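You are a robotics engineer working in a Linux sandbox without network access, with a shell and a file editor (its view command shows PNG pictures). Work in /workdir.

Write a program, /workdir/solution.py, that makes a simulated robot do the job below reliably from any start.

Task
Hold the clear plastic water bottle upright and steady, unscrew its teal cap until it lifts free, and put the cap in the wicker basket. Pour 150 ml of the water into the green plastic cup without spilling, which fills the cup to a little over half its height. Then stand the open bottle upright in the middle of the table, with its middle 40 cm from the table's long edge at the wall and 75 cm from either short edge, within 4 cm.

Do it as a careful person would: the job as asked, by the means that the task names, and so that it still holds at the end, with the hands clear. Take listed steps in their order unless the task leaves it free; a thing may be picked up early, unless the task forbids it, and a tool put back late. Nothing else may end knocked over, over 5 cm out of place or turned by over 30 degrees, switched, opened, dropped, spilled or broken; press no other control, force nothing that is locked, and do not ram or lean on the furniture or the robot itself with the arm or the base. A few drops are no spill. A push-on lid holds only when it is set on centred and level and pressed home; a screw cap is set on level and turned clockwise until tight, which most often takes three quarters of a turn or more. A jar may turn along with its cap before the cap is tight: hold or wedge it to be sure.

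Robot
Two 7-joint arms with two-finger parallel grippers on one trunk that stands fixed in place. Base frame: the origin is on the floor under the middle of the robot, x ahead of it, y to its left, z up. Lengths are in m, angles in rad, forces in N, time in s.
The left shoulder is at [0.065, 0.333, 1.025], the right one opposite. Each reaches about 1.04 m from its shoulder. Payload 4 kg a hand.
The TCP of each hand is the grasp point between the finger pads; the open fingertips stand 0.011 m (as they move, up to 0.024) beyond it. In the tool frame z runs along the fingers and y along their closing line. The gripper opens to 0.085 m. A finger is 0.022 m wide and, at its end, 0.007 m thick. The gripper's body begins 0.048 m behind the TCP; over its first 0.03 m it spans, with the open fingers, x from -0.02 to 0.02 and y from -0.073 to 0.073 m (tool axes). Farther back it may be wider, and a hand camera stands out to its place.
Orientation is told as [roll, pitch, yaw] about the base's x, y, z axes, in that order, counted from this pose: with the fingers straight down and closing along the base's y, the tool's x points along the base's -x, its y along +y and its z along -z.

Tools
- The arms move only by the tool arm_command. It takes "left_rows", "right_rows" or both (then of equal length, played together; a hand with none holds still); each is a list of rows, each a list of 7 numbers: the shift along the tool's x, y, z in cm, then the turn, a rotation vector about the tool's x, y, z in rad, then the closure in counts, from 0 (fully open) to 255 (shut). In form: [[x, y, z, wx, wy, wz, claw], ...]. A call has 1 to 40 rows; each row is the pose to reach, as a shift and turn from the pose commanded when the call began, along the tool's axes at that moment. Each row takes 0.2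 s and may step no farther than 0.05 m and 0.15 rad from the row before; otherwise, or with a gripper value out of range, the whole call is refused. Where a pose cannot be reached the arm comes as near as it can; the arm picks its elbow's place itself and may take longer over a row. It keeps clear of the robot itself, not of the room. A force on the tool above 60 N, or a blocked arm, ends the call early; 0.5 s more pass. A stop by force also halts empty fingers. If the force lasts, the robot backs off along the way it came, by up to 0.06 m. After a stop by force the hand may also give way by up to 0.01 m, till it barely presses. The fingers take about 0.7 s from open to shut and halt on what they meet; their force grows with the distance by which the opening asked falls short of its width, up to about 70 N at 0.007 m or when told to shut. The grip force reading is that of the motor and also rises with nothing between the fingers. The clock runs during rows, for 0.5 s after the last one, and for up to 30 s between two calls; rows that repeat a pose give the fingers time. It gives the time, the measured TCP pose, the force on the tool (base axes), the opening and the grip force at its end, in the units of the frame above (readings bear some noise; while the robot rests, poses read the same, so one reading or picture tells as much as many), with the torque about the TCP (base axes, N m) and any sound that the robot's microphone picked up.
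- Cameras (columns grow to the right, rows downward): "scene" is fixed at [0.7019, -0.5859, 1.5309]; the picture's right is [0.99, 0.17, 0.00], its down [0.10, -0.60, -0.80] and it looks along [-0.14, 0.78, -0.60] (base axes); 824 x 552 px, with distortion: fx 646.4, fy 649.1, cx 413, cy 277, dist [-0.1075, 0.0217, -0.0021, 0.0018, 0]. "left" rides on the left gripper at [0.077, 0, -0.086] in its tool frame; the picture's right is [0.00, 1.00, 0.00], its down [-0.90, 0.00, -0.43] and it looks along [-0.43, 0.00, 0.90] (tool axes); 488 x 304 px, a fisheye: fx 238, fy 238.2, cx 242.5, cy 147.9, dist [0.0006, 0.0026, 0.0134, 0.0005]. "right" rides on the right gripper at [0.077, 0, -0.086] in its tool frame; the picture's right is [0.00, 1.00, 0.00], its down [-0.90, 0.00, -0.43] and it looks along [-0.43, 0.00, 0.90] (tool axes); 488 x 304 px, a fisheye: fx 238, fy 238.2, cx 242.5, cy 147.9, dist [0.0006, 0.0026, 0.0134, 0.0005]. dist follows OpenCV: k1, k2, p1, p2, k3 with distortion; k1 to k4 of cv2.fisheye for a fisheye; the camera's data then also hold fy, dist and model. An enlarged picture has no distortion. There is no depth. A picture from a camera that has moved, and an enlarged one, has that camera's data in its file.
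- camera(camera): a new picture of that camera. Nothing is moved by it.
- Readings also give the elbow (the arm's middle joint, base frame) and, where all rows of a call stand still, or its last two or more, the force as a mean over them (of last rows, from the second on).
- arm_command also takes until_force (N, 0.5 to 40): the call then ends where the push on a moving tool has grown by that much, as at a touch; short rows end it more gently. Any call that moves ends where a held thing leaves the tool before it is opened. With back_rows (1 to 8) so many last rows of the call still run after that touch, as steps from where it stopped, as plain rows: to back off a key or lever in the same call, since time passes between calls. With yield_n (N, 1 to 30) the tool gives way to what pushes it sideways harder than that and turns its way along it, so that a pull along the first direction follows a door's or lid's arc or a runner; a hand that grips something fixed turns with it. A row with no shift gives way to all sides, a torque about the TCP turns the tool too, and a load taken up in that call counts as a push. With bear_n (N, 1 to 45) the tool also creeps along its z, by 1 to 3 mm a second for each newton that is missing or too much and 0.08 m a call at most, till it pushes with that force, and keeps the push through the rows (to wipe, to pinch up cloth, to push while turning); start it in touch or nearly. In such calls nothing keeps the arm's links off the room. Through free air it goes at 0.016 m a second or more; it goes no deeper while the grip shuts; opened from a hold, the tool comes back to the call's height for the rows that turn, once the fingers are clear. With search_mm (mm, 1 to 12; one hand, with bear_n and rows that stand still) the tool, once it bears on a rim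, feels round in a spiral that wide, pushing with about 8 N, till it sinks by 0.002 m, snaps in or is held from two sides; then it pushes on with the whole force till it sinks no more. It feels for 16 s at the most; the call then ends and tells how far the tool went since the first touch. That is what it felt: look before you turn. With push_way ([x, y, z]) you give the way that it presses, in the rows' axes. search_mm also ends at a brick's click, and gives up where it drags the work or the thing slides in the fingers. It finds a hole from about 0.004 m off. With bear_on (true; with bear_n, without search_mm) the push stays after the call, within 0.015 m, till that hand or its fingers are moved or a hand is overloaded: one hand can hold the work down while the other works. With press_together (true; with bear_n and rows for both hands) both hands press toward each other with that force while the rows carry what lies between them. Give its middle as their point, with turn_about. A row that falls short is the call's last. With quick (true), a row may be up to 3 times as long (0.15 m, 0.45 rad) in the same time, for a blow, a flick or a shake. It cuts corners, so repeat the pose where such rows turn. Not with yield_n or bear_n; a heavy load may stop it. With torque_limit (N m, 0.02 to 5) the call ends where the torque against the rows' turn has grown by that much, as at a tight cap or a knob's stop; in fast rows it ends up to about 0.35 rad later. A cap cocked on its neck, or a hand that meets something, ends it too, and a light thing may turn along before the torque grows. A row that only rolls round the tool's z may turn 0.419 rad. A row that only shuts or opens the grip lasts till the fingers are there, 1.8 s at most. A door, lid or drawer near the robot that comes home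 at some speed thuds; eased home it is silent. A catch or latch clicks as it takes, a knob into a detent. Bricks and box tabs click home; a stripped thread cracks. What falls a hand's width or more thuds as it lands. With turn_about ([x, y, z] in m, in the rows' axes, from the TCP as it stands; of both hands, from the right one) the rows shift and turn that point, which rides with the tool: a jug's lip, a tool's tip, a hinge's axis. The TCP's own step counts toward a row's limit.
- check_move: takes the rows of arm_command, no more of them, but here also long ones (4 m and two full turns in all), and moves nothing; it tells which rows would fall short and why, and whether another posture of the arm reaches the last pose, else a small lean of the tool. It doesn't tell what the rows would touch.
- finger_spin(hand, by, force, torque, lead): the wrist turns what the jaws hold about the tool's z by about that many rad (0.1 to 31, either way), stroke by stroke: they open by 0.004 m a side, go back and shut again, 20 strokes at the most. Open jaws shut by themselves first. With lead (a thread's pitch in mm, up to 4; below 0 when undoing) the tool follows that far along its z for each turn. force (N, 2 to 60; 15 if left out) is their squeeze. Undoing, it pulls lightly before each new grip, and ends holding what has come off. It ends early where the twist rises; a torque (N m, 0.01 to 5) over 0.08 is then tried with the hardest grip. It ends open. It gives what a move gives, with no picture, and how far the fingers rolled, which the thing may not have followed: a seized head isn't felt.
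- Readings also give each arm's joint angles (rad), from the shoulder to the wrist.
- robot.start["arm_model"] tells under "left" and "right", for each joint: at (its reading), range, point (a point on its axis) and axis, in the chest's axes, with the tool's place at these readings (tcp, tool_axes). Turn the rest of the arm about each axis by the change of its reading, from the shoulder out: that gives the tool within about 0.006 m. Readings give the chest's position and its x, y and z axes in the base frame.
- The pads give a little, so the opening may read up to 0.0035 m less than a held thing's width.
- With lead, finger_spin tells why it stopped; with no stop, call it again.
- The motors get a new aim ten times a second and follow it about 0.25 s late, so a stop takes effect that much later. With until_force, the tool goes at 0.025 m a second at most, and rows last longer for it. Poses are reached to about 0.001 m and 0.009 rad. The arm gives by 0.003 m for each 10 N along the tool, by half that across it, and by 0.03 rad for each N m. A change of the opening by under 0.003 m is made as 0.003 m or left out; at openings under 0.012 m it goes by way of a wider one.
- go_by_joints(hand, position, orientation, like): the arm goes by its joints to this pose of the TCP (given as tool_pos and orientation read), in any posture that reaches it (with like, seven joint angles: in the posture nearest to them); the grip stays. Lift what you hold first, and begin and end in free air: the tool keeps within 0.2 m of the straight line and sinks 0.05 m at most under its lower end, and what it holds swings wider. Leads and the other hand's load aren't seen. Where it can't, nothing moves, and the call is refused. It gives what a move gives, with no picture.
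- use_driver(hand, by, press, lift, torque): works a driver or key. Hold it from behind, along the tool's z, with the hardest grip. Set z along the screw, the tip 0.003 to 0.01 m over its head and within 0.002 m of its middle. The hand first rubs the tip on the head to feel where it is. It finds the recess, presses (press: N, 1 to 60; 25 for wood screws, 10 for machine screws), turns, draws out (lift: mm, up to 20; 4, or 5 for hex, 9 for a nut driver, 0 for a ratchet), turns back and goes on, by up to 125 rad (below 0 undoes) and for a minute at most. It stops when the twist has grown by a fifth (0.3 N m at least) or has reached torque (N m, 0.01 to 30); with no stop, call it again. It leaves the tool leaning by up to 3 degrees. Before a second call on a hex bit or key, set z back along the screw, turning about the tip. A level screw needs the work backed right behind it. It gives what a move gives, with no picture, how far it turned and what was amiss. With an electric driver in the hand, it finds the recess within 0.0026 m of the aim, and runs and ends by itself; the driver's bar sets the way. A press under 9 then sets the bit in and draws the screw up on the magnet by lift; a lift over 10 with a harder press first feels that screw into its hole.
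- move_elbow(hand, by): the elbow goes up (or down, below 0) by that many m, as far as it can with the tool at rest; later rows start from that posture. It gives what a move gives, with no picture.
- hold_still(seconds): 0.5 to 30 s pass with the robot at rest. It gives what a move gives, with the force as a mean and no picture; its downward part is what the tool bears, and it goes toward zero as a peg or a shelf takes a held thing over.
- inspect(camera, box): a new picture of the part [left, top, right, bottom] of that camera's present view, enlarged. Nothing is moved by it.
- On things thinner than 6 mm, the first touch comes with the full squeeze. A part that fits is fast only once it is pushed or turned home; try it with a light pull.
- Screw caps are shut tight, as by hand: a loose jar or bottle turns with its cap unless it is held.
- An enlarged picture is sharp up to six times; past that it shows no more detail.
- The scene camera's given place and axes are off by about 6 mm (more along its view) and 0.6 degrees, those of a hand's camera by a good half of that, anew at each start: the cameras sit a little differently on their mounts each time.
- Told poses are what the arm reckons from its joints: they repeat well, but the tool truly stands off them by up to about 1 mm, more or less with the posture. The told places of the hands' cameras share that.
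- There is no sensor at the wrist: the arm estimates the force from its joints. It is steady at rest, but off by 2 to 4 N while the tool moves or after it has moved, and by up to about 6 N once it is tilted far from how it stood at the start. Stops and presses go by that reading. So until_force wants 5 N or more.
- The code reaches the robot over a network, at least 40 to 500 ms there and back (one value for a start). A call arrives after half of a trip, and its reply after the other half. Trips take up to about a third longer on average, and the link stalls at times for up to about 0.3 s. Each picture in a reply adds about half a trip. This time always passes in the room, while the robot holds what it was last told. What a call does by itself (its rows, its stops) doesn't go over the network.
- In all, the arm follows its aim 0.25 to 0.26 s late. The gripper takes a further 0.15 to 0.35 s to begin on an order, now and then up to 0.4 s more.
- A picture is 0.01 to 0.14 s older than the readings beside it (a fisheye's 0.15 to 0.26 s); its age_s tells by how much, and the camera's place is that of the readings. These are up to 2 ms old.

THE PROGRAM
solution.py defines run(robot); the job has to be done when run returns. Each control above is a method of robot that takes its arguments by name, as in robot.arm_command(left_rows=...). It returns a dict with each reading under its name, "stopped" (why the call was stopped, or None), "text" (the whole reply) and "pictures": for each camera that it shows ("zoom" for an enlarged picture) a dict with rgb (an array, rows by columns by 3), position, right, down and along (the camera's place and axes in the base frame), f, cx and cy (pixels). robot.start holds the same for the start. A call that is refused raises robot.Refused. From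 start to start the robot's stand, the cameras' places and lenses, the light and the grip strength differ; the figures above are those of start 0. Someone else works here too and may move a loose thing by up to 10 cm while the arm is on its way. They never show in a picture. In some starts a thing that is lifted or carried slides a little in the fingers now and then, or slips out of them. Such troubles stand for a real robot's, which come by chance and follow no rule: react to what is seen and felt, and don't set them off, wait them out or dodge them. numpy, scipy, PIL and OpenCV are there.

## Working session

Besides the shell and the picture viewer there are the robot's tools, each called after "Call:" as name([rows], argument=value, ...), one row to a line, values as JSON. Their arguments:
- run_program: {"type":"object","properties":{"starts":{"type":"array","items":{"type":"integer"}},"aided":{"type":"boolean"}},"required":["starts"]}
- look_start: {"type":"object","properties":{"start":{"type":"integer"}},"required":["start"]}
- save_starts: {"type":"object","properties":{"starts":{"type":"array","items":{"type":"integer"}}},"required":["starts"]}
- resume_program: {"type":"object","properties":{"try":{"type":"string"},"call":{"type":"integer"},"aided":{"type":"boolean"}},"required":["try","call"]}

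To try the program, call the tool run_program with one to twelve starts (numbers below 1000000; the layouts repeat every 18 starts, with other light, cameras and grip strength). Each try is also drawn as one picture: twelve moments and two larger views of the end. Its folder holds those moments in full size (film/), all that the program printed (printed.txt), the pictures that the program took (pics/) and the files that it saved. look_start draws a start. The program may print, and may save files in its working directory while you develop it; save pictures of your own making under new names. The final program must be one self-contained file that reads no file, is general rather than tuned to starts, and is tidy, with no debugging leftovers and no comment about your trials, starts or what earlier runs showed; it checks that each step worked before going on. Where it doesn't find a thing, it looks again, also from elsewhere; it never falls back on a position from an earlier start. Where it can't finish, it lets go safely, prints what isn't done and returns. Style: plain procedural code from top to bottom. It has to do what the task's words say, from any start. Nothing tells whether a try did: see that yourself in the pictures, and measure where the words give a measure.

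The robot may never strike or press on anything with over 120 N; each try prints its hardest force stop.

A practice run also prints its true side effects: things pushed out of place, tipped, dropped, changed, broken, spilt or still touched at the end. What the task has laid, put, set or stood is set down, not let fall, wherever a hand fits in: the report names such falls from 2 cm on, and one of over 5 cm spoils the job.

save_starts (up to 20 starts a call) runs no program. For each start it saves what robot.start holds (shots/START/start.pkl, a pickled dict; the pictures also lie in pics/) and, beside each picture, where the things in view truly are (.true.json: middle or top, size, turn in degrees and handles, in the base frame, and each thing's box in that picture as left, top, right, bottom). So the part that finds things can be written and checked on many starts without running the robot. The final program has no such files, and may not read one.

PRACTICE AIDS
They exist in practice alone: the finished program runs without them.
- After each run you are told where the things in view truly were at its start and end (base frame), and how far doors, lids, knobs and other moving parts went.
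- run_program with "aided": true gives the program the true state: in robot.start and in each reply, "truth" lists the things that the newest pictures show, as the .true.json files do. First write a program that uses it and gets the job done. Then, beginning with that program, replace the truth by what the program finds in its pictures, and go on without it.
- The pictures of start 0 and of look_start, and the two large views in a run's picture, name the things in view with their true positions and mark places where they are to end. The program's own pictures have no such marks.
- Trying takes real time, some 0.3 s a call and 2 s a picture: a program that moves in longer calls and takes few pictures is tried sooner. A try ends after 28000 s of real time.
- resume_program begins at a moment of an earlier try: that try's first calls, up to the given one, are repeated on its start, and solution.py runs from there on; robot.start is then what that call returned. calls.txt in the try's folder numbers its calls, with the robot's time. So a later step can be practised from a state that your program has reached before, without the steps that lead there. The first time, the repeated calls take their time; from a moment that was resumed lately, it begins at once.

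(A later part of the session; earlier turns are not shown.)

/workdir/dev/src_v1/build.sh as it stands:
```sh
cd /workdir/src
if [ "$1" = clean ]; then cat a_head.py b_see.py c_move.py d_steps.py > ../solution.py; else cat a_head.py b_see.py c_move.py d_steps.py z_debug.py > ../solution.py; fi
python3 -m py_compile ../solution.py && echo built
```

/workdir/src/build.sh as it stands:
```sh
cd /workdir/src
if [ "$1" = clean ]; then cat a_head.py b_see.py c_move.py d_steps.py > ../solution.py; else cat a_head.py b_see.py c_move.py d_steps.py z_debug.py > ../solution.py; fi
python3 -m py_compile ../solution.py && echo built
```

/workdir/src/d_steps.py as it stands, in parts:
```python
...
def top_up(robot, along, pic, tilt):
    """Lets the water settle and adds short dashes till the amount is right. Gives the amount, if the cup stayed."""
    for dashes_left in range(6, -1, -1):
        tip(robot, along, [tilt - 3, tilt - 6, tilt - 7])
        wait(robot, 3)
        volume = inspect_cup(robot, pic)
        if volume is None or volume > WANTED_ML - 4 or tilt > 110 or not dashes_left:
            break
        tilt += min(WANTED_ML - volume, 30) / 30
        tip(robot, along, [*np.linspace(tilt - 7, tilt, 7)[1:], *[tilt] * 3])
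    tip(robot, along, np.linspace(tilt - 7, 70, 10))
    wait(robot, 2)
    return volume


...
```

Call:
run_program(starts=[31,30,37], aided=true)

```text
start 31: the program ran to its end; ended at 180 s after 89 calls; force stops 0; side effects: none; picture: runs/059_start31/film.png
truly, at the start (base frame, m): water bottle middle [0.62, 0.07, 0.906], turned -90.0 degrees; plastic cup middle [0.62, -0.13, 0.84], turned -90.0 degrees; wooden table top [0.8, 0.1, 0.79], turned -90.0 degrees; bottle cap middle [0.62, 0.07, 1.018], turned -90.0 degrees
truly, at the end (base frame, m): water bottle middle [0.594, 0.092, 0.906], turned -89.0 degrees; plastic cup middle [0.62, -0.13, 0.84], turned -90.0 degrees; wooden table top [0.8, 0.1, 0.79], turned -90.0 degrees; wicker basket middle [0.6, 0.35, 0.845], turned 0.0 degrees; bottle cap middle [0.566, 0.349, 0.806], turned -142.0 degrees
truly, parts that move: wipes lid turns from 0 (shut) to 172 (open) degrees: 163.2 at the start, 163.2 to 163.2 on the way, 163.2 at the end; flip lid turns from 0 (shut) to 150 (open) degrees: -0 at the start, -0 to -0 on the way, -0 at the end
Trouble: test drop.
Trouble: test end.
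Not done: pour the water; stand the bottle in the middle of the table.
END {'table': array([0.8006, 0.0996, 0.7893]), 'bottle': array([0.5928, 0.0921, 0.7893]), 'cup': array([ 0.6231, -0.1279,  0.7961])}

start 30: the program ran to its end; ended at 197 s after 94 calls; force stops 0; side effects: none; picture: runs/059_start30/film.png
truly, at the start (base frame, m): water bottle middle [0.67, 0.07, 0.906], turned -90.0 degrees; plastic cup middle [0.67, -0.13, 0.84], turned -90.0 degrees; wooden table top [0.85, 0.1, 0.79], turned -90.0 degrees; bottle cap middle [0.67, 0.07, 1.018], turned -90.0 degrees; wicker basket middle [0.65, 0.35, 0.845], turned 0.0 degrees
truly, at the end (base frame, m): water bottle middle [0.608, 0.114, 0.906], turned -89.0 degrees; plastic cup middle [0.67, -0.13, 0.84], turned -90.0 degrees; wooden table top [0.85, 0.1, 0.79], turned -90.0 degrees; wicker basket middle [0.65, 0.35, 0.845], turned 0.0 degrees; bottle cap middle [0.615, 0.352, 0.806], turned 26.0 degrees
truly, parts that move: wipes lid turns from 0 (shut) to 172 (open) degrees: 163.2 at the start, 163.2 to 163.2 on the way, 163.2 at the end; flip lid turns from 0 (shut) to 150 (open) degrees: -0 at the start, -0 to -0 on the way, -0 at the end
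Trouble: test drop.
Trouble: test end.
Not done: pour the water; stand the bottle in the middle of the table.
END {'table': array([0.842, 0.103, 0.788]), 'bottle': array([0.6081, 0.114 , 0.788 ]), 'cup': array([ 0.6695, -0.1237,  0.7964])}

start 37: the program ran to its end; ended at 253 s after 106 calls; force stops 0; side effects: none; picture: runs/059_start37/film.png
truly, at the start (base frame, m): water bottle middle [0.62, 0.07, 0.906], turned -90.0 degrees; plastic cup middle [0.62, -0.13, 0.84], turned -90.0 degrees; wooden table top [0.8, 0.1, 0.79], turned -90.0 degrees; bottle cap middle [0.62, 0.07, 1.018], turned -90.0 degrees; wicker basket middle [0.6, 0.35, 0.845], turned 0.0 degrees
truly, at the end (base frame, m): water bottle middle [0.585, 0.078, 0.906], turned -89.0 degrees; plastic cup middle [0.62, -0.13, 0.84], turned -90.0 degrees; wooden table top [0.8, 0.1, 0.79], turned -90.0 degrees; wicker basket middle [0.6, 0.35, 0.845], turned 0.0 degrees; bottle cap middle [0.567, 0.344, 0.806], turned 104.0 degrees
truly, parts that move: wipes lid turns from 0 (shut) to 172 (open) degrees: 163.2 at the start, 163.2 to 163.2 on the way, 163.2 at the end
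Trouble: test drop.
Trouble: the left hand lost its hold.
Trouble: test end.
Not done: pour the water; stand the bottle in the middle of the table.
END {'table': array([0.7928, 0.1064, 0.7884]), 'bottle': array([0.5862, 0.0772, 0.7884]), 'cup': array([ 0.622 , -0.1228,  0.7951])}
```

```bash
cd /workdir; f() { sed 's/ q=.*B=/ B=/; s/inR=.*cap=/cap=/; s/B=.*yaw=[-0-9.]*//' | cut -c1-200; }; sed -n '/>> pick_up_cap/,$p' runs/059_start37/log.txt | f | head -34;  for s in 30 31; do echo; sed -n '/>> pick_up_cap/,$p' runs/059_start$s/log.txt | f | head -11 | tail -8; done
```

```text
>> pick_up_cap
  #57 122.9 go_ l n=0 p=[0.4497, 0.2498, 1.2086] c=0 w=0.0852 g=0.0 F=[-1.8, -1.1, 1.1] Mz=0.1  cap=[0.575, 0.188, 0.798]  
  #58 127.6 arm l n=19 p=[0.5761, 0.1141, 0.9246] c=0 w=0.0852 g=0.1 F=[-1.3, -2.6, -2.3] Mz=-0.21  cap=[0.575, 0.188, 0.798]  
  #59 find_cap -> [0.5751 0.1925 0.7884] cpu=0.01
  #59 find_loose_cap -> [0.5751 0.1925 0.7884] cpu=0.02
  #60 130.0 arm l n=2 p=[0.5761, 0.1144, 0.9248] c=60 w=0.0653 g=0.1 F=[-1.4, -2.6, -2.21] Mz=-0.22  cap=[0.575, 0.188, 0.798]  
  #61 131.1 arm l n=1 p=[0.5745, 0.121, 0.9173] c=60 w=0.0653 g=0.1 F=[-2.6, -0.7, -0.6] Mz=-0.34  cap=[0.575, 0.188, 0.798]  
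  #62 140.0 arm l n=40 p=[0.5754, 0.1821, 0.8141] c=60 w=0.0653 g=0.1 F=[-2.1, -1.8, 1.7] Mz=-0.14  cap=[0.575, 0.188, 0.798]  
  #63 141.9 arm l n=2 p=[0.5755, 0.1816, 0.8154] c=255 w=0.032 g=63.1 F=[-1.48, -1.29, 2.04] Mz=-0.03  cap=[0.576, 0.188, 0.798]  
  #64 144.8 arm l n=10 p=[0.575, 0.1153, 0.9254] c=255 w=0.032 g=64.1 F=[-2.8, -0.4, -1.1] Mz=-0.36  cap=[0.575, 0.121, 0.908]  
  #65 148.0 arm l n=16 p=[0.5751, 0.1154, 1.0258] c=255 w=0.0 g=45.6 F=[-3.5, 0.6, 0.1] Mz=-0.4  cap=[0.57, -0.096, 0.798] ['heard: thud'] stopped in row 10 (left hand): the held thing left the tool; 
>> stow_cap
  #66 150.2 arm l n=2 p=[0.5752, 0.1153, 1.0253] c=0 w=0.0852 g=0.0 F=[-3.45, 0.6, 0.16] Mz=-0.41  cap=[0.57, -0.096, 0.798]  
  #67 152.2 arm l n=4 p=[0.5749, 0.1154, 1.0956] c=0 w=0.0852 g=0.2 F=[-1.3, -1.1, 0.3] Mz=-0.1  cap=[0.57, -0.096, 0.798]  
  #68 158.9 go_ l n=0 p=[0.42, 0.2002, 1.3262] c=0 w=0.0852 g=0.0 F=[-0.5, -1.1, 0.7] Mz=0.18  cap=[0.57, -0.096, 0.798]  
  #70 find_cup -> [ 0.622  -0.1228  0.7951] cpu=0.01
  #70 find_basket -> [0.5928 0.3464 0.7884 0.    ] cpu=0.17
>> carry_bottle
  #71 162.5 arm r n=7 p=[0.6647, -0.2399, 0.925] c=64 w=0.0636 g=6.7 F=[-1.3, 3.0, 0.1] Mz=-0.59  cap=[0.57, -0.096, 0.798]  
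  #72 find_cap -> [ 0.5753 -0.0986  0.7884] cpu=0.11
  #72 find_loose_cap -> [ 0.5753 -0.0986  0.7884] cpu=0.11
>> pick_up_cap
  #73 166.2 go_ l n=0 p=[0.4503, 0.2505, 1.2084] c=0 w=0.0852 g=0.0 F=[-0.5, -1.0, -1.2] Mz=0.14  cap=[0.57, -0.096, 0.798]  
  #74 172.7 arm l n=28 p=[0.5215, -0.0446, 0.9265] c=0 w=0.0852 g=0.0 F=[-1.0, -2.4, 0.5] Mz=0.03  cap=[0.57, -0.096, 0.798]  
  #75 find_cap -> [ 0.5709 -0.0986  0.7884] cpu=0.02
  #75 find_loose_cap -> [ 0.5709 -0.0986  0.7884] cpu=0.02
  #76 175.2 arm l n=2 p=[0.5216, -0.0445, 0.9266] c=60 w=0.0653 g=0.2 F=[-1.02, -2.33, 0.55] Mz=0.04  cap=[0.57, -0.096, 0.798]  
  #77 176.2 arm l n=1 p=[0.5197, -0.0469, 0.917] c=60 w=0.0653 g=0.0 F=[0.3, -0.3, 2.2] Mz=-0.08  cap=[0.57, -0.096, 0.798]  
  #78 185.1 arm l n=40 p=[0.5624, -0.0918, 0.8167] c=60 w=0.0653 g=0.0 F=[-1.3, -1.0, 0.0] Mz=0.04  cap=[0.57, -0.096, 0.798]  
  #79 186.2 arm l n=1 p=[0.5633, -0.0907, 0.8144] c=60 w=0.0653 g=0.0 F=[-1.4, -1.0, -0.4] Mz=-0.04  cap=[0.57, -0.096, 0.798]  
  #80 188.1 arm l n=2 p=[0.5638, -0.0909, 0.8154] c=255 w=0.0325 g=63.6 F=[-1.18, -0.68, 0.94] Mz=0.11  cap=[0.569, -0.097, 0.798]  
  #81 191.0 arm l n=10 p=[0.5165, -0.0437, 0.9253] c=255 w=0.0325 g=63.5 F=[-0.4, -1.9, 1.9] Mz=0.13  cap=[0.522, -0.05, 0.908]  
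  #82 195.1 arm l n=16 p=[0.5171, -0.0445, 1.0789] c=255 w=0.0325 g=63.4 F=[-0.1, -2.0, 1.0] Mz=0.12  cap=[0.523, -0.05, 1.061]  
  #83 197.1 arm l n=5 p=[0.5167, -0.0445, 1.0792] c=255 w=0.0325 g=63.3 F=[0.0, -2.6, 1.5] Mz=0.15  cap=[0.525, -0.05, 1.062]  

  #65 find_cap -> [0.6915 0.1991 0.788 ] cpu=0.01
  #65 find_loose_cap -> [0.6915 0.1991 0.788 ] cpu=0.01
  #66 129.2 arm l n=2 p=[0.6372, 0.1414, 0.9256] c=60 w=0.0652 g=0.0 F=[-1.19, -1.78, 1.49] Mz=0.24  cap=[0.689, 0.195, 0.798]  
  #67 130.2 arm l n=2 p=[0.6401, 0.1484, 0.9165] c=60 w=0.0652 g=0.0 F=[-0.5, -1.9, 2.5] Mz=0.22  cap=[0.689, 0.195, 0.798]  
  #68 138.9 arm l n=40 p=[0.6844, 0.1922, 0.8136] c=60 w=0.0652 g=0.1 F=[0.0, -2.3, 2.8] Mz=0.34  cap=[0.689, 0.195, 0.798]  
  #69 140.8 arm l n=2 p=[0.685, 0.1917, 0.8156] c=255 w=0.0323 g=73.5 F=[-0.17, -2.04, 3.78] Mz=0.16  cap=[0.689, 0.195, 0.798]  
  #70 143.5 arm l n=10 p=[0.6361, 0.1445, 0.9243] c=255 w=0.0323 g=74.4 F=[-0.2, -0.7, 1.2] Mz=0.21  cap=[0.64, 0.148, 0.907]  
  #71 147.4 arm l n=16 p=[0.6361, 0.1445, 1.0781] c=255 w=0.0323 g=73.5 F=[-0.6, -0.9, 1.8] Mz=0.06  cap=[0.64, 0.148, 1.06]  

  #59 find_cap -> [0.6606 0.1771 0.7893] cpu=0.01
  #59 find_loose_cap -> [0.6606 0.1771 0.7893] cpu=0.01
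  #60 113.5 arm l n=2 p=[0.6654, 0.1779, 0.9444] c=60 w=0.0653 g=0.0 F=[-0.34, 1.12, -1.41] Mz=0.02  cap=[0.661, 0.177, 0.798]  
  #61 114.5 arm l n=2 p=[0.6603, 0.1777, 0.9359] c=60 w=0.0653 g=0.0 F=[2.3, 0.2, -1.0] Mz=0.12  cap=[0.661, 0.177, 0.798]  
  #62 123.2 arm l n=40 p=[0.6607, 0.1767, 0.8178] c=60 w=0.0653 g=0.0 F=[-0.2, -0.2, -0.2] Mz=0.05  cap=[0.661, 0.177, 0.798]  
  #63 124.0 arm l n=1 p=[0.6607, 0.1769, 0.8153] c=60 w=0.0653 g=0.1 F=[0.4, -1.0, 0.5] Mz=-0.03  cap=[0.661, 0.177, 0.798]  
  #64 125.7 arm l n=2 p=[0.6609, 0.1768, 0.8155] c=255 w=0.0324 g=59.4 F=[0.48, -0.96, 0.53] Mz=-0.02  cap=[0.661, 0.177, 0.798]  
  #65 128.3 arm l n=10 p=[0.66, 0.1781, 0.9459] c=255 w=0.0324 g=59.5 F=[0.6, 0.4, -3.1] Mz=-0.02  cap=[0.66, 0.178, 0.928]  
```

```bash
cd /workdir/src; sed -i 's/volume > WANTED_ML - 4 or/volume > WANTED_ML - 6 or/' d_steps.py; sh build.sh
cat > ../dev/short.py <<'EOF'
EOF
```

```text
built
```

Call:
run_program(starts=[42,43,44,45,46,47,48,49,50,51,52,53], aided=false)

```text
start 42: the program ran to its end; ended at 215 s after 135 calls; force stops 0; side effects: none; picture: runs/060_start42/film.png
truly, at the start (base frame, m): water bottle middle [0.67, 0.12, 0.906], turned -90.0 degrees; plastic cup middle [0.67, -0.08, 0.84], turned -90.0 degrees; wooden table top [0.85, 0.15, 0.79], turned -90.0 degrees; bottle cap middle [0.67, 0.12, 1.018], turned -90.0 degrees
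truly, at the end (base frame, m): water bottle middle [0.845, 0.158, 0.906], turned -89.0 degrees; plastic cup middle [0.67, -0.08, 0.84], turned -90.0 degrees; wooden table top [0.85, 0.15, 0.79], turned -90.0 degrees; wicker basket middle [0.65, 0.4, 0.845], turned 0.0 degrees; bottle cap middle [1.109, 0.057, 0.975], turned -88.0 degrees; bottle cap middle [0.609, 0.397, 0.806], turned 89.0 degrees; bottle cap middle [1.111, 0.176, 0.94], turned -87.0 degrees; flip lid middle [1.085, 0.302, 0.969], turned to -0.0 degrees (shut 0.0, open 150.0); bottle cap middle [1.106, -0.059, 0.975], turned -102.0 degrees; lotion bottle middle [1.085, 0.302, 0.877], turned -90.0 degrees; lotion bottle middle [1.109, 0.057, 0.884], turned -88.0 degrees
truly, parts that move: wipes lid turns from 0 (shut) to 172 (open) degrees: 163.2 at the start, 163.2 to 163.2 on the way, 163.2 at the end; flip lid turns from 0 (shut) to 150 (open) degrees: -0 at the start, -0 to -0 on the way, -0 at the end
The cup holds about 154 ml.
END {'table': array([0.8432, 0.1581, 0.7894]), 'bottle': array([0.8447, 0.1581, 0.7894]), 'cup': array([ 0.668 , -0.0809,  0.7894])}

start 43: the program ran to its end; ended at 207 s after 137 calls; force stops 0; side effects: none; picture: runs/060_start43/film.png
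truly, at the start (base frame, m): water bottle middle [0.62, 0.07, 0.906], turned -90.0 degrees; plastic cup middle [0.62, -0.13, 0.84], turned -90.0 degrees; wooden table top [0.8, 0.1, 0.79], turned -90.0 degrees; bottle cap middle [0.62, 0.07, 1.018], turned -90.0 degrees; wicker basket middle [0.6, 0.35, 0.845], turned 0.0 degrees
truly, at the end (base frame, m): water bottle middle [0.795, 0.1, 0.906], turned -89.0 degrees; plastic cup middle [0.62, -0.13, 0.84], turned -90.0 degrees; wooden table top [0.8, 0.1, 0.79], turned -90.0 degrees; wicker basket middle [0.6, 0.35, 0.845], turned 0.0 degrees; bottle cap middle [1.059, 0.007, 0.975], turned -88.0 degrees; bottle cap middle [0.56, 0.339, 0.806], turned 81.0 degrees; bottle cap middle [1.061, 0.126, 0.94], turned -87.0 degrees; flip lid middle [1.035, 0.252, 0.969], turned to -0.0 degrees (shut 0.0, open 150.0); bottle cap middle [1.056, -0.109, 0.975], turned -102.0 degrees; lotion bottle middle [1.059, 0.007, 0.884], turned -88.0 degrees
truly, parts that move: wipes lid turns from 0 (shut) to 172 (open) degrees: 163.2 at the start, 163.2 to 163.2 on the way, 163.2 at the end; flip lid turns from 0 (shut) to 150 (open) degrees: -0 at the start, -0 to -0 on the way, -0 at the end
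The cup holds about 154 ml.
END {'table': array([0.7948, 0.0991, 0.7899]), 'bottle': array([0.7946, 0.0986, 0.7899]), 'cup': array([ 0.62  , -0.1308,  0.7899])}

start 44: the program ran to its end; ended at 203 s after 135 calls; force stops 0; side effects: none; picture: runs/060_start44/film.png
truly, at the start (base frame, m): water bottle middle [0.67, 0.07, 0.906], turned -90.0 degrees; plastic cup middle [0.67, -0.13, 0.84], turned -90.0 degrees; wooden table top [0.85, 0.1, 0.79], turned -90.0 degrees; bottle cap middle [0.67, 0.07, 1.018], turned -90.0 degrees
truly, at the end (base frame, m): water bottle middle [0.848, 0.107, 0.906], turned -89.0 degrees; plastic cup middle [0.67, -0.13, 0.84], turned -90.0 degrees; wooden table top [0.85, 0.1, 0.79], turned -90.0 degrees; wicker basket middle [0.65, 0.35, 0.845], turned 0.0 degrees; bottle cap middle [1.109, 0.007, 0.975], turned -88.0 degrees; bottle cap middle [0.61, 0.346, 0.806], turned 99.0 degrees; bottle cap middle [1.111, 0.126, 0.94], turned -87.0 degrees; flip lid middle [1.085, 0.252, 0.969], turned to -0.0 degrees (shut 0.0, open 150.0); bottle cap middle [1.106, -0.109, 0.975], turned -102.0 degrees; lotion bottle middle [1.109, 0.007, 0.884], turned -88.0 degrees; lotion bottle middle [1.085, 0.252, 0.877], turned -90.0 degrees
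truly, parts that move: wipes lid turns from 0 (shut) to 172 (open) degrees: 163.2 at the start, 163.2 to 163.2 on the way, 163.2 at the end; flip lid turns from 0 (shut) to 150 (open) degrees: -0 at the start, -0 to -0 on the way, -0 at the end
The cup holds about 144 ml.
END {'table': array([0.844 , 0.1063, 0.7883]), 'bottle': array([0.8457, 0.1076, 0.7883]), 'cup': array([ 0.6689, -0.1305,  0.7883])}

start 45: the program ran to its end; ended at 211 s after 135 calls; force stops 0; side effects: none; picture: runs/060_start45/film.png
truly, at the start (base frame, m): water bottle middle [0.62, 0.07, 0.906], turned -90.0 degrees; plastic cup middle [0.62, -0.13, 0.84], turned -90.0 degrees; wooden table top [0.8, 0.1, 0.79], turned -90.0 degrees; bottle cap middle [0.62, 0.07, 1.018], turned -90.0 degrees; wicker basket middle [0.6, 0.35, 0.845], turned 0.0 degrees
truly, at the end (base frame, m): water bottle middle [0.793, 0.107, 0.906], turned -88.0 degrees; plastic cup middle [0.62, -0.13, 0.84], turned -90.0 degrees; wooden table top [0.8, 0.1, 0.79], turned -90.0 degrees; wicker basket middle [0.6, 0.35, 0.845], turned 0.0 degrees; bottle cap middle [1.059, 0.007, 0.975], turned -88.0 degrees; bottle cap middle [0.559, 0.345, 0.806], turned 101.0 degrees; bottle cap middle [1.061, 0.126, 0.94], turned -87.0 degrees; flip lid middle [1.035, 0.252, 0.969], turned to -0.0 degrees (shut 0.0, open 150.0); bottle cap middle [1.056, -0.109, 0.975], turned -102.0 degrees; lotion bottle middle [1.059, 0.007, 0.884], turned -88.0 degrees; lotion bottle middle [1.035, 0.252, 0.877], turned -90.0 degrees
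truly, parts that move: wipes lid turns from 0 (shut) to 172 (open) degrees: 163.2 at the start, 163.2 to 163.2 on the way, 163.2 at the end; flip lid turns from 0 (shut) to 150 (open) degrees: -0 at the start, -0 to -0 on the way, -0 at the end
The cup holds about 151 ml.
END {'table': array([0.7932, 0.1058, 0.7886]), 'bottle': array([0.7923, 0.1053, 0.7886]), 'cup': array([ 0.6189, -0.1313,  0.7886])}

start 46: the program ran to its end; ended at 224 s after 129 calls; force stops 0; side effects: none; picture: runs/060_start46/film.png
truly, at the start (base frame, m): water bottle middle [0.67, 0.07, 0.906], turned -90.0 degrees; plastic cup middle [0.67, -0.13, 0.84], turned -90.0 degrees; wooden table top [0.85, 0.1, 0.79], turned -90.0 degrees; bottle cap middle [0.67, 0.07, 1.018], turned -90.0 degrees; wicker basket middle [0.65, 0.35, 0.845], turned 0.0 degrees
truly, at the end (base frame, m): water bottle middle [0.844, 0.099, 0.906], turned -89.0 degrees; plastic cup middle [0.67, -0.13, 0.84], turned -90.0 degrees; wooden table top [0.85, 0.1, 0.79], turned -90.0 degrees; wicker basket middle [0.65, 0.35, 0.845], turned 0.0 degrees; bottle cap middle [1.109, 0.007, 0.975], turned -88.0 degrees; bottle cap middle [0.608, 0.348, 0.806], turned 91.0 degrees; bottle cap middle [1.111, 0.126, 0.94], turned -87.0 degrees; flip lid middle [1.085, 0.252, 0.969], turned to -0.0 degrees (shut 0.0, open 150.0); bottle cap middle [1.106, -0.109, 0.975], turned -102.0 degrees; lotion bottle middle [1.109, 0.007, 0.884], turned -88.0 degrees
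truly, parts that move: wipes lid turns from 0 (shut) to 172 (open) degrees: 163.2 at the start, 163.2 to 163.2 on the way, 163.2 at the end; flip lid turns from 0 (shut) to 150 (open) degrees: -0 at the start, -0 to -0 on the way, -0 at the end
The cup holds about 144 ml.
END {'table': array([0.8418, 0.0993, 0.7887]), 'bottle': array([0.8418, 0.0988, 0.7887]), 'cup': array([ 0.6688, -0.1315,  0.7887])}

start 47: the program ran to its end; ended at 205 s after 139 calls; force stops 0; side effects: none; picture: runs/060_start47/film.png
truly, at the start (base frame, m): water bottle middle [0.62, 0.07, 0.906], turned -90.0 degrees; plastic cup middle [0.62, -0.13, 0.84], turned -90.0 degrees; wooden table top [0.8, 0.1, 0.79], turned -90.0 degrees; bottle cap middle [0.62, 0.07, 1.018], turned -90.0 degrees; wicker basket middle [0.6, 0.35, 0.845], turned 0.0 degrees
truly, at the end (base frame, m): water bottle middle [0.798, 0.108, 0.906], turned -89.0 degrees; plastic cup middle [0.62, -0.13, 0.84], turned -90.0 degrees; wooden table top [0.8, 0.1, 0.79], turned -90.0 degrees; wicker basket middle [0.6, 0.35, 0.845], turned 0.0 degrees; bottle cap middle [1.059, 0.007, 0.975], turned -88.0 degrees; bottle cap middle [0.562, 0.346, 0.806], turned 102.0 degrees; bottle cap middle [1.061, 0.126, 0.94], turned -87.0 degrees; flip lid middle [1.035, 0.252, 0.969], turned to -0.0 degrees (shut 0.0, open 150.0); bottle cap middle [1.056, -0.109, 0.975], turned -102.0 degrees; lotion bottle middle [1.059, 0.007, 0.884], turned -88.0 degrees; lotion bottle middle [1.035, 0.252, 0.877], turned -90.0 degrees
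truly, parts that move: wipes lid turns from 0 (shut) to 172 (open) degrees: 163.2 at the start, 163.2 to 163.2 on the way, 163.2 at the end; flip lid turns from 0 (shut) to 150 (open) degrees: -0 at the start, -0 to -0 on the way, -0 at the end
The cup holds about 151 ml.
END {'table': array([0.7961, 0.1074, 0.7886]), 'bottle': array([0.799 , 0.1096, 0.7886]), 'cup': array([ 0.62  , -0.1302,  0.7886])}

start 48: the program ran to its end; ended at 223 s after 135 calls; force stops 0; side effects: none; picture: runs/060_start48/film.png
truly, at the start (base frame, m): water bottle middle [0.67, 0.07, 0.906], turned -90.0 degrees; plastic cup middle [0.67, -0.13, 0.84], turned -90.0 degrees; wooden table top [0.85, 0.1, 0.79], turned -90.0 degrees; bottle cap middle [0.67, 0.07, 1.018], turned -90.0 degrees; wicker basket middle [0.65, 0.35, 0.845], turned 0.0 degrees
truly, at the end (base frame, m): water bottle middle [0.845, 0.104, 0.906], turned -89.0 degrees; plastic cup middle [0.67, -0.13, 0.84], turned -90.0 degrees; wooden table top [0.85, 0.1, 0.79], turned -90.0 degrees; wicker basket middle [0.65, 0.35, 0.845], turned 0.0 degrees; bottle cap middle [1.109, 0.007, 0.975], turned -88.0 degrees; bottle cap middle [0.608, 0.352, 0.806], turned 106.0 degrees; bottle cap middle [1.111, 0.126, 0.94], turned -87.0 degrees; flip lid middle [1.085, 0.252, 0.969], turned to -0.0 degrees (shut 0.0, open 150.0); bottle cap middle [1.106, -0.109, 0.975], turned -102.0 degrees; lotion bottle middle [1.109, 0.007, 0.884], turned -88.0 degrees; lotion bottle middle [1.085, 0.252, 0.877], turned -90.0 degrees
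truly, parts that move: wipes lid turns from 0 (shut) to 172 (open) degrees: 163.2 at the start, 163.2 to 163.2 on the way, 163.2 at the end; flip lid turns from 0 (shut) to 150 (open) degrees: -0 at the start, -0 to -0 on the way, -0 at the end
The cup holds about 152 ml.
END {'table': array([0.8432, 0.1029, 0.7897]), 'bottle': array([0.8437, 0.102 , 0.7897]), 'cup': array([ 0.6692, -0.1312,  0.7897])}

start 49: the program ran to its end; ended at 208 s after 135 calls; force stops 0; side effects: none; picture: runs/060_start49/film.png
truly, at the start (base frame, m): water bottle middle [0.62, 0.07, 0.906], turned -90.0 degrees; plastic cup middle [0.62, -0.13, 0.84], turned -90.0 degrees; wooden table top [0.8, 0.1, 0.79], turned -90.0 degrees; bottle cap middle [0.62, 0.07, 1.018], turned -90.0 degrees; wicker basket middle [0.6, 0.35, 0.845], turned 0.0 degrees
truly, at the end (base frame, m): water bottle middle [0.794, 0.097, 0.906], turned -89.0 degrees; plastic cup middle [0.62, -0.13, 0.84], turned -90.0 degrees; wooden table top [0.8, 0.1, 0.79], turned -90.0 degrees; wicker basket middle [0.6, 0.35, 0.845], turned 0.0 degrees; bottle cap middle [1.059, 0.007, 0.975], turned -88.0 degrees; bottle cap middle [0.559, 0.347, 0.806], turned 90.0 degrees; bottle cap middle [1.061, 0.126, 0.94], turned -87.0 degrees; flip lid middle [1.035, 0.252, 0.969], turned to -0.0 degrees (shut 0.0, open 150.0); bottle cap middle [1.056, -0.109, 0.975], turned -102.0 degrees; lotion bottle middle [1.059, 0.007, 0.884], turned -88.0 degrees
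truly, parts that move: wipes lid turns from 0 (shut) to 172 (open) degrees: 163.2 at the start, 163.2 to 163.2 on the way, 163.2 at the end; flip lid turns from 0 (shut) to 150 (open) degrees: -0 at the start, -0 to -0 on the way, -0 at the end
The cup holds about 146 ml.
END {'table': array([0.7924, 0.0967, 0.7895]), 'bottle': array([0.7954, 0.0984, 0.7895]), 'cup': array([ 0.62  , -0.1307,  0.7895])}

start 50: the program ran to its end; ended at 236 s after 127 calls; force stops 0; side effects: none; picture: runs/060_start50/film.png
truly, at the start (base frame, m): water bottle middle [0.67, 0.07, 0.906], turned -90.0 degrees; plastic cup middle [0.67, -0.13, 0.84], turned -90.0 degrees; wooden table top [0.85, 0.1, 0.79], turned -90.0 degrees; bottle cap middle [0.67, 0.07, 1.018], turned -90.0 degrees; wicker basket middle [0.65, 0.35, 0.845], turned 0.0 degrees
truly, at the end (base frame, m): water bottle middle [0.846, 0.111, 0.906], turned -89.0 degrees; plastic cup middle [0.67, -0.13, 0.84], turned -90.0 degrees; wooden table top [0.85, 0.1, 0.79], turned -90.0 degrees; wicker basket middle [0.65, 0.35, 0.845], turned 0.0 degrees; bottle cap middle [1.109, 0.007, 0.975], turned -88.0 degrees; bottle cap middle [0.61, 0.35, 0.806], turned 101.0 degrees; bottle cap middle [1.111, 0.126, 0.94], turned -87.0 degrees; flip lid middle [1.085, 0.252, 0.969], turned to -0.0 degrees (shut 0.0, open 150.0); bottle cap middle [1.106, -0.109, 0.975], turned -102.0 degrees; lotion bottle middle [1.085, 0.252, 0.877], turned -90.0 degrees; lotion bottle middle [1.109, 0.007, 0.884], turned -88.0 degrees
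truly, parts that move: wipes lid turns from 0 (shut) to 172 (open) degrees: 163.2 at the start, 163.2 to 163.2 on the way, 163.2 at the end; flip lid turns from 0 (shut) to 150 (open) degrees: -0 at the start, -0 to -0 on the way, -0 at the end
The cup holds about 147 ml.
END {'table': array([0.8445, 0.1111, 0.7896]), 'bottle': array([0.8442, 0.1114, 0.7896]), 'cup': array([ 0.6687, -0.1304,  0.7896])}

start 51: the program ran to its end; ended at 235 s after 127 calls; force stops 0; side effects: none; picture: runs/060_start51/film.png
truly, at the start (base frame, m): water bottle middle [0.62, 0.07, 0.906], turned -90.0 degrees; plastic cup middle [0.62, -0.13, 0.84], turned -90.0 degrees; wooden table top [0.8, 0.1, 0.79], turned -90.0 degrees; bottle cap middle [0.62, 0.07, 1.018], turned -90.0 degrees; wicker basket middle [0.6, 0.35, 0.845], turned 0.0 degrees
truly, at the end (base frame, m): water bottle middle [0.798, 0.106, 0.906], turned -88.0 degrees; plastic cup middle [0.62, -0.13, 0.84], turned -90.0 degrees; wooden table top [0.8, 0.1, 0.79], turned -90.0 degrees; wicker basket middle [0.6, 0.35, 0.845], turned 0.0 degrees; bottle cap middle [1.059, 0.007, 0.975], turned -88.0 degrees; bottle cap middle [0.562, 0.347, 0.806], turned 92.0 degrees; bottle cap middle [1.061, 0.126, 0.94], turned -87.0 degrees; flip lid middle [1.035, 0.252, 0.969], turned to -0.0 degrees (shut 0.0, open 150.0); bottle cap middle [1.056, -0.109, 0.975], turned -102.0 degrees; lotion bottle middle [1.059, 0.007, 0.884], turned -88.0 degrees; lotion bottle middle [1.035, 0.252, 0.877], turned -90.0 degrees
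truly, parts that move: wipes lid turns from 0 (shut) to 172 (open) degrees: 163.2 at the start, 163.2 to 163.2 on the way, 163.2 at the end; flip lid turns from 0 (shut) to 150 (open) degrees: -0 at the start, -0 to -0 on the way, -0 at the end
The cup holds about 144 ml.
END {'table': array([0.7962, 0.1052, 0.7893]), 'bottle': array([0.7964, 0.1058, 0.7893]), 'cup': array([ 0.6187, -0.1324,  0.7893])}

start 52: the program ran to its end; ended at 200 s after 137 calls; force stops 0; side effects: none; picture: runs/060_start52/film.png
truly, at the start (base frame, m): water bottle middle [0.67, 0.07, 0.906], turned -90.0 degrees; plastic cup middle [0.67, -0.13, 0.84], turned -90.0 degrees; wooden table top [0.85, 0.1, 0.79], turned -90.0 degrees; bottle cap middle [0.67, 0.07, 1.018], turned -90.0 degrees
truly, at the end (base frame, m): water bottle middle [0.847, 0.101, 0.906], turned -89.0 degrees; plastic cup middle [0.67, -0.13, 0.84], turned -90.0 degrees; wooden table top [0.85, 0.1, 0.79], turned -90.0 degrees; wicker basket middle [0.65, 0.35, 0.845], turned 0.0 degrees; bottle cap middle [1.109, 0.007, 0.975], turned -88.0 degrees; bottle cap middle [0.612, 0.349, 0.806], turned 90.0 degrees; bottle cap middle [1.111, 0.126, 0.94], turned -87.0 degrees; flip lid middle [1.085, 0.252, 0.969], turned to -0.0 degrees (shut 0.0, open 150.0); bottle cap middle [1.106, -0.109, 0.975], turned -102.0 degrees; lotion bottle middle [1.109, 0.007, 0.884], turned -88.0 degrees; lotion bottle middle [1.085, 0.252, 0.877], turned -90.0 degrees
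truly, parts that move: wipes lid turns from 0 (shut) to 172 (open) degrees: 163.2 at the start, 163.2 to 163.2 on the way, 163.2 at the end; flip lid turns from 0 (shut) to 150 (open) degrees: -0 at the start, -0 to -0 on the way, -0 at the end
The cup holds about 149 ml.
END {'table': array([0.8465, 0.0995, 0.789 ]), 'bottle': array([0.8454, 0.1029, 0.789 ]), 'cup': array([ 0.669 , -0.1309,  0.789 ])}

start 53: the program ran to its end; ended at 218 s after 131 calls; force stops 0; side effects: none; picture: runs/060_start53/film.png
truly, at the start (base frame, m): water bottle middle [0.67, 0.07, 0.906], turned -90.0 degrees; plastic cup middle [0.67, -0.13, 0.84], turned -90.0 degrees; wooden table top [0.85, 0.1, 0.79], turned -90.0 degrees; bottle cap middle [0.67, 0.07, 1.018], turned -90.0 degrees; wicker basket middle [0.65, 0.35, 0.845], turned 0.0 degrees
truly, at the end (base frame, m): water bottle middle [0.846, 0.112, 0.906], turned -89.0 degrees; plastic cup middle [0.67, -0.13, 0.84], turned -90.0 degrees; wooden table top [0.85, 0.1, 0.79], turned -90.0 degrees; wicker basket middle [0.65, 0.35, 0.845], turned 0.0 degrees; bottle cap middle [1.109, 0.007, 0.975], turned -88.0 degrees; bottle cap middle [0.612, 0.352, 0.806], turned 100.0 degrees; bottle cap middle [1.111, 0.126, 0.94], turned -87.0 degrees; flip lid middle [1.085, 0.252, 0.969], turned to -0.0 degrees (shut 0.0, open 150.0); bottle cap middle [1.106, -0.109, 0.975], turned -102.0 degrees; lotion bottle middle [1.085, 0.252, 0.877], turned -90.0 degrees; lotion bottle middle [1.109, 0.007, 0.884], turned -88.0 degrees
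truly, parts that move: wipes lid turns from 0 (shut) to 172 (open) degrees: 163.2 at the start, 163.2 to 163.2 on the way, 163.2 at the end; flip lid turns from 0 (shut) to 150 (open) degrees: -0 at the start, -0 to -0 on the way, -0 at the end
The cup holds about 146 ml.
END {'table': array([0.8456, 0.1113, 0.7886]), 'bottle': array([0.8455, 0.1108, 0.7886]), 'cup': array([ 0.6695, -0.1307,  0.7886])}
```

```bash
cd /workdir; ls; python3 dev/summ.py runs/060_start* 2>&1 | head -120
```

```text
__pycache__
dev
pics
runs
shots
solution.py
src
start0
== runs/060_start42
 steps (usual) | grips 68:63.5/7.3 64:63.5/6.9 68:63.5/7.0 64:63.5/7.1 | twist 1.0363/0.2 1.0371/40.3 1.0395/5.0 1.055/-1.9
 pour 18 27 40 58 69 83 98 111 125 138 154 | min {'label': 0.052, 'cap': 0.335, 'rim': 0.867, 'ring': 0.128} ring (array([117.,  -1.]), array([119.,   0.]))
== runs/060_start43
 steps (usual) | grips 68:63.7/6.8 64:63.7/7.3 68:63.7/7.5 64:63.7/7.0 | twist 1.0363/0.78 1.0371/40.2 1.0397/3.8 1.0553/-0.7
 pour 28 30 39 57 72 86 96 108 118 130 141 154 | min {'label': 0.057, 'cap': 0.343, 'rim': 0.833, 'ring': 0.119} ring (array([112.,   2.]), array([114.,   3.]))
== runs/060_start44
 steps (usual) | grips 68:63.2/7.9 64:63.2/8.3 68:63.2/7.6 64:63.2/8.0 | twist 1.0348/0.76 1.0354/39.6 1.038/3.8 1.0539/-0.9
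 pour 10 21 28 39 51 59 76 92 103 112 120 132 144 | min {'label': 0.056, 'cap': 0.374, 'rim': 0.858, 'ring': 0.143} ring (array([115.,   2.]), array([117.,   3.]))
== runs/060_start45
 steps (usual) | grips 68:63.6/7.4 64:63.6/7.2 68:63.6/6.1 64:63.6/6.4 | twist 1.0357/-1.18 1.0363/40.3 1.0387/4.4 1.0545/-1.6
 pour 15 26 30 38 55 68 81 93 106 122 134 151 | min {'label': 0.06, 'cap': 0.37, 'rim': 0.808, 'ring': 0.14} ring (array([116.,   0.]), array([117.,   0.]))
== runs/060_start46
 steps (usual) | grips 68:63.2/7.3 64:63.6/7.5 68:63.6/7.9 64:63.6/6.8 | twist 1.0355/0.26 1.0358/40.0 1.0383/5.5 1.0542/-0.3
 pour 25 35 52 69 85 105 118 135 144 | min {'label': 0.051, 'cap': 0.356, 'rim': 0.867, 'ring': 0.142} ring (array([116.,   0.]), array([118.,   1.]))
== runs/060_start47
 steps (usual) | grips 68:63.7/6.4 64:63.7/6.8 68:63.7/6.6 64:63.7/6.8 | twist 1.0355/2.04 1.0364/39.3 1.0386/5.6 1.0549/-1.1
 pour 19 27 39 51 67 80 90 102 115 126 135 142 151 | min {'label': 0.05, 'cap': 0.363, 'rim': 0.858, 'ring': 0.133} ring (array([115.,   2.]), array([118.,   4.]))
== runs/060_start48
 steps (usual) | grips 68:63.4/7.8 64:63.4/7.4 68:63.4/7.7 64:63.4/7.8 | twist 1.0361/-0.37 1.0369/38.7 1.0381/4.5 1.0552/-2.2
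 pour 14 12 12 12 13 11 12 0 10 0 0 0 16 26 37 48 61 78 95 108 124 140 152 | min {'label': 0.048, 'cap': 0.352, 'rim': 0.867, 'ring': 0.15} ring (array([116.,   1.]), array([117.,   2.]))
== runs/060_start49
 steps (usual) | grips 68:63.7/7.1 64:63.7/6.5 68:63.7/6.7 64:63.7/7.0 | twist 1.0346/1.77 1.0354/41.6 1.0379/5.6 1.0554/-1.3
 pour 16 47 48 44 48 58 77 97 109 120 128 136 146 | min {'label': 0.046, 'cap': 0.366, 'rim': 0.8, 'ring': 0.142} ring (array([118.,   1.]), array([118.,   2.]))
== runs/060_start50
 steps (usual) | grips 68:63.6/7.3 64:63.6/7.2 68:63.6/7.1 64:63.6/7.2 | twist 1.0358/0.2 1.0364/40.8 1.0391/3.4 1.0558/-1.2
 pour 17 25 40 56 75 94 112 132 147 | min {'label': 0.058, 'cap': 0.355, 'rim': 0.85, 'ring': 0.138} ring (array([118.,  -0.]), array([119.,   1.]))
== runs/060_start51
 steps (usual) | grips 68:63.7/6.8 64:63.7/6.9 68:63.7/6.5 64:63.7/6.6 | twist 1.0362/-0.43 1.0366/38.9 1.0388/3.4 1.0554/-0.9
 pour 11 29 37 56 73 91 110 130 144 | min {'label': 0.044, 'cap': 0.339, 'rim': 0.817, 'ring': 0.113} ring (array([114.,  -1.]), array([114.,  -0.]))
== runs/060_start52
 steps (usual) | grips 68:63.3/7.3 64:63.3/7.4 68:63.3/7.6 64:63.3/7.5 | twist 1.0349/-0.48 1.0354/39.6 1.0379/6.5 1.0529/0.4
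 pour 19 27 37 50 61 78 87 101 116 124 132 141 149 | min {'label': 0.046, 'cap': 0.361, 'rim': 0.867, 'ring': 0.141} ring (array([116.,   1.]), array([117.,   2.]))
== runs/060_start53
 steps (usual) | grips 68:63.7/7.3 64:63.7/7.0 68:63.7/7.1 64:63.7/6.7 | twist 1.0347/-1.32 1.0355/40.2 1.0377/4.8 1.0535/-2.9
 pour 15 20 32 46 59 76 94 108 122 135 146 | min {'label': 0.058, 'cap': 0.366, 'rim': 0.85, 'ring': 0.139} ring (array([118.,   1.]), array([119.,   1.]))
```

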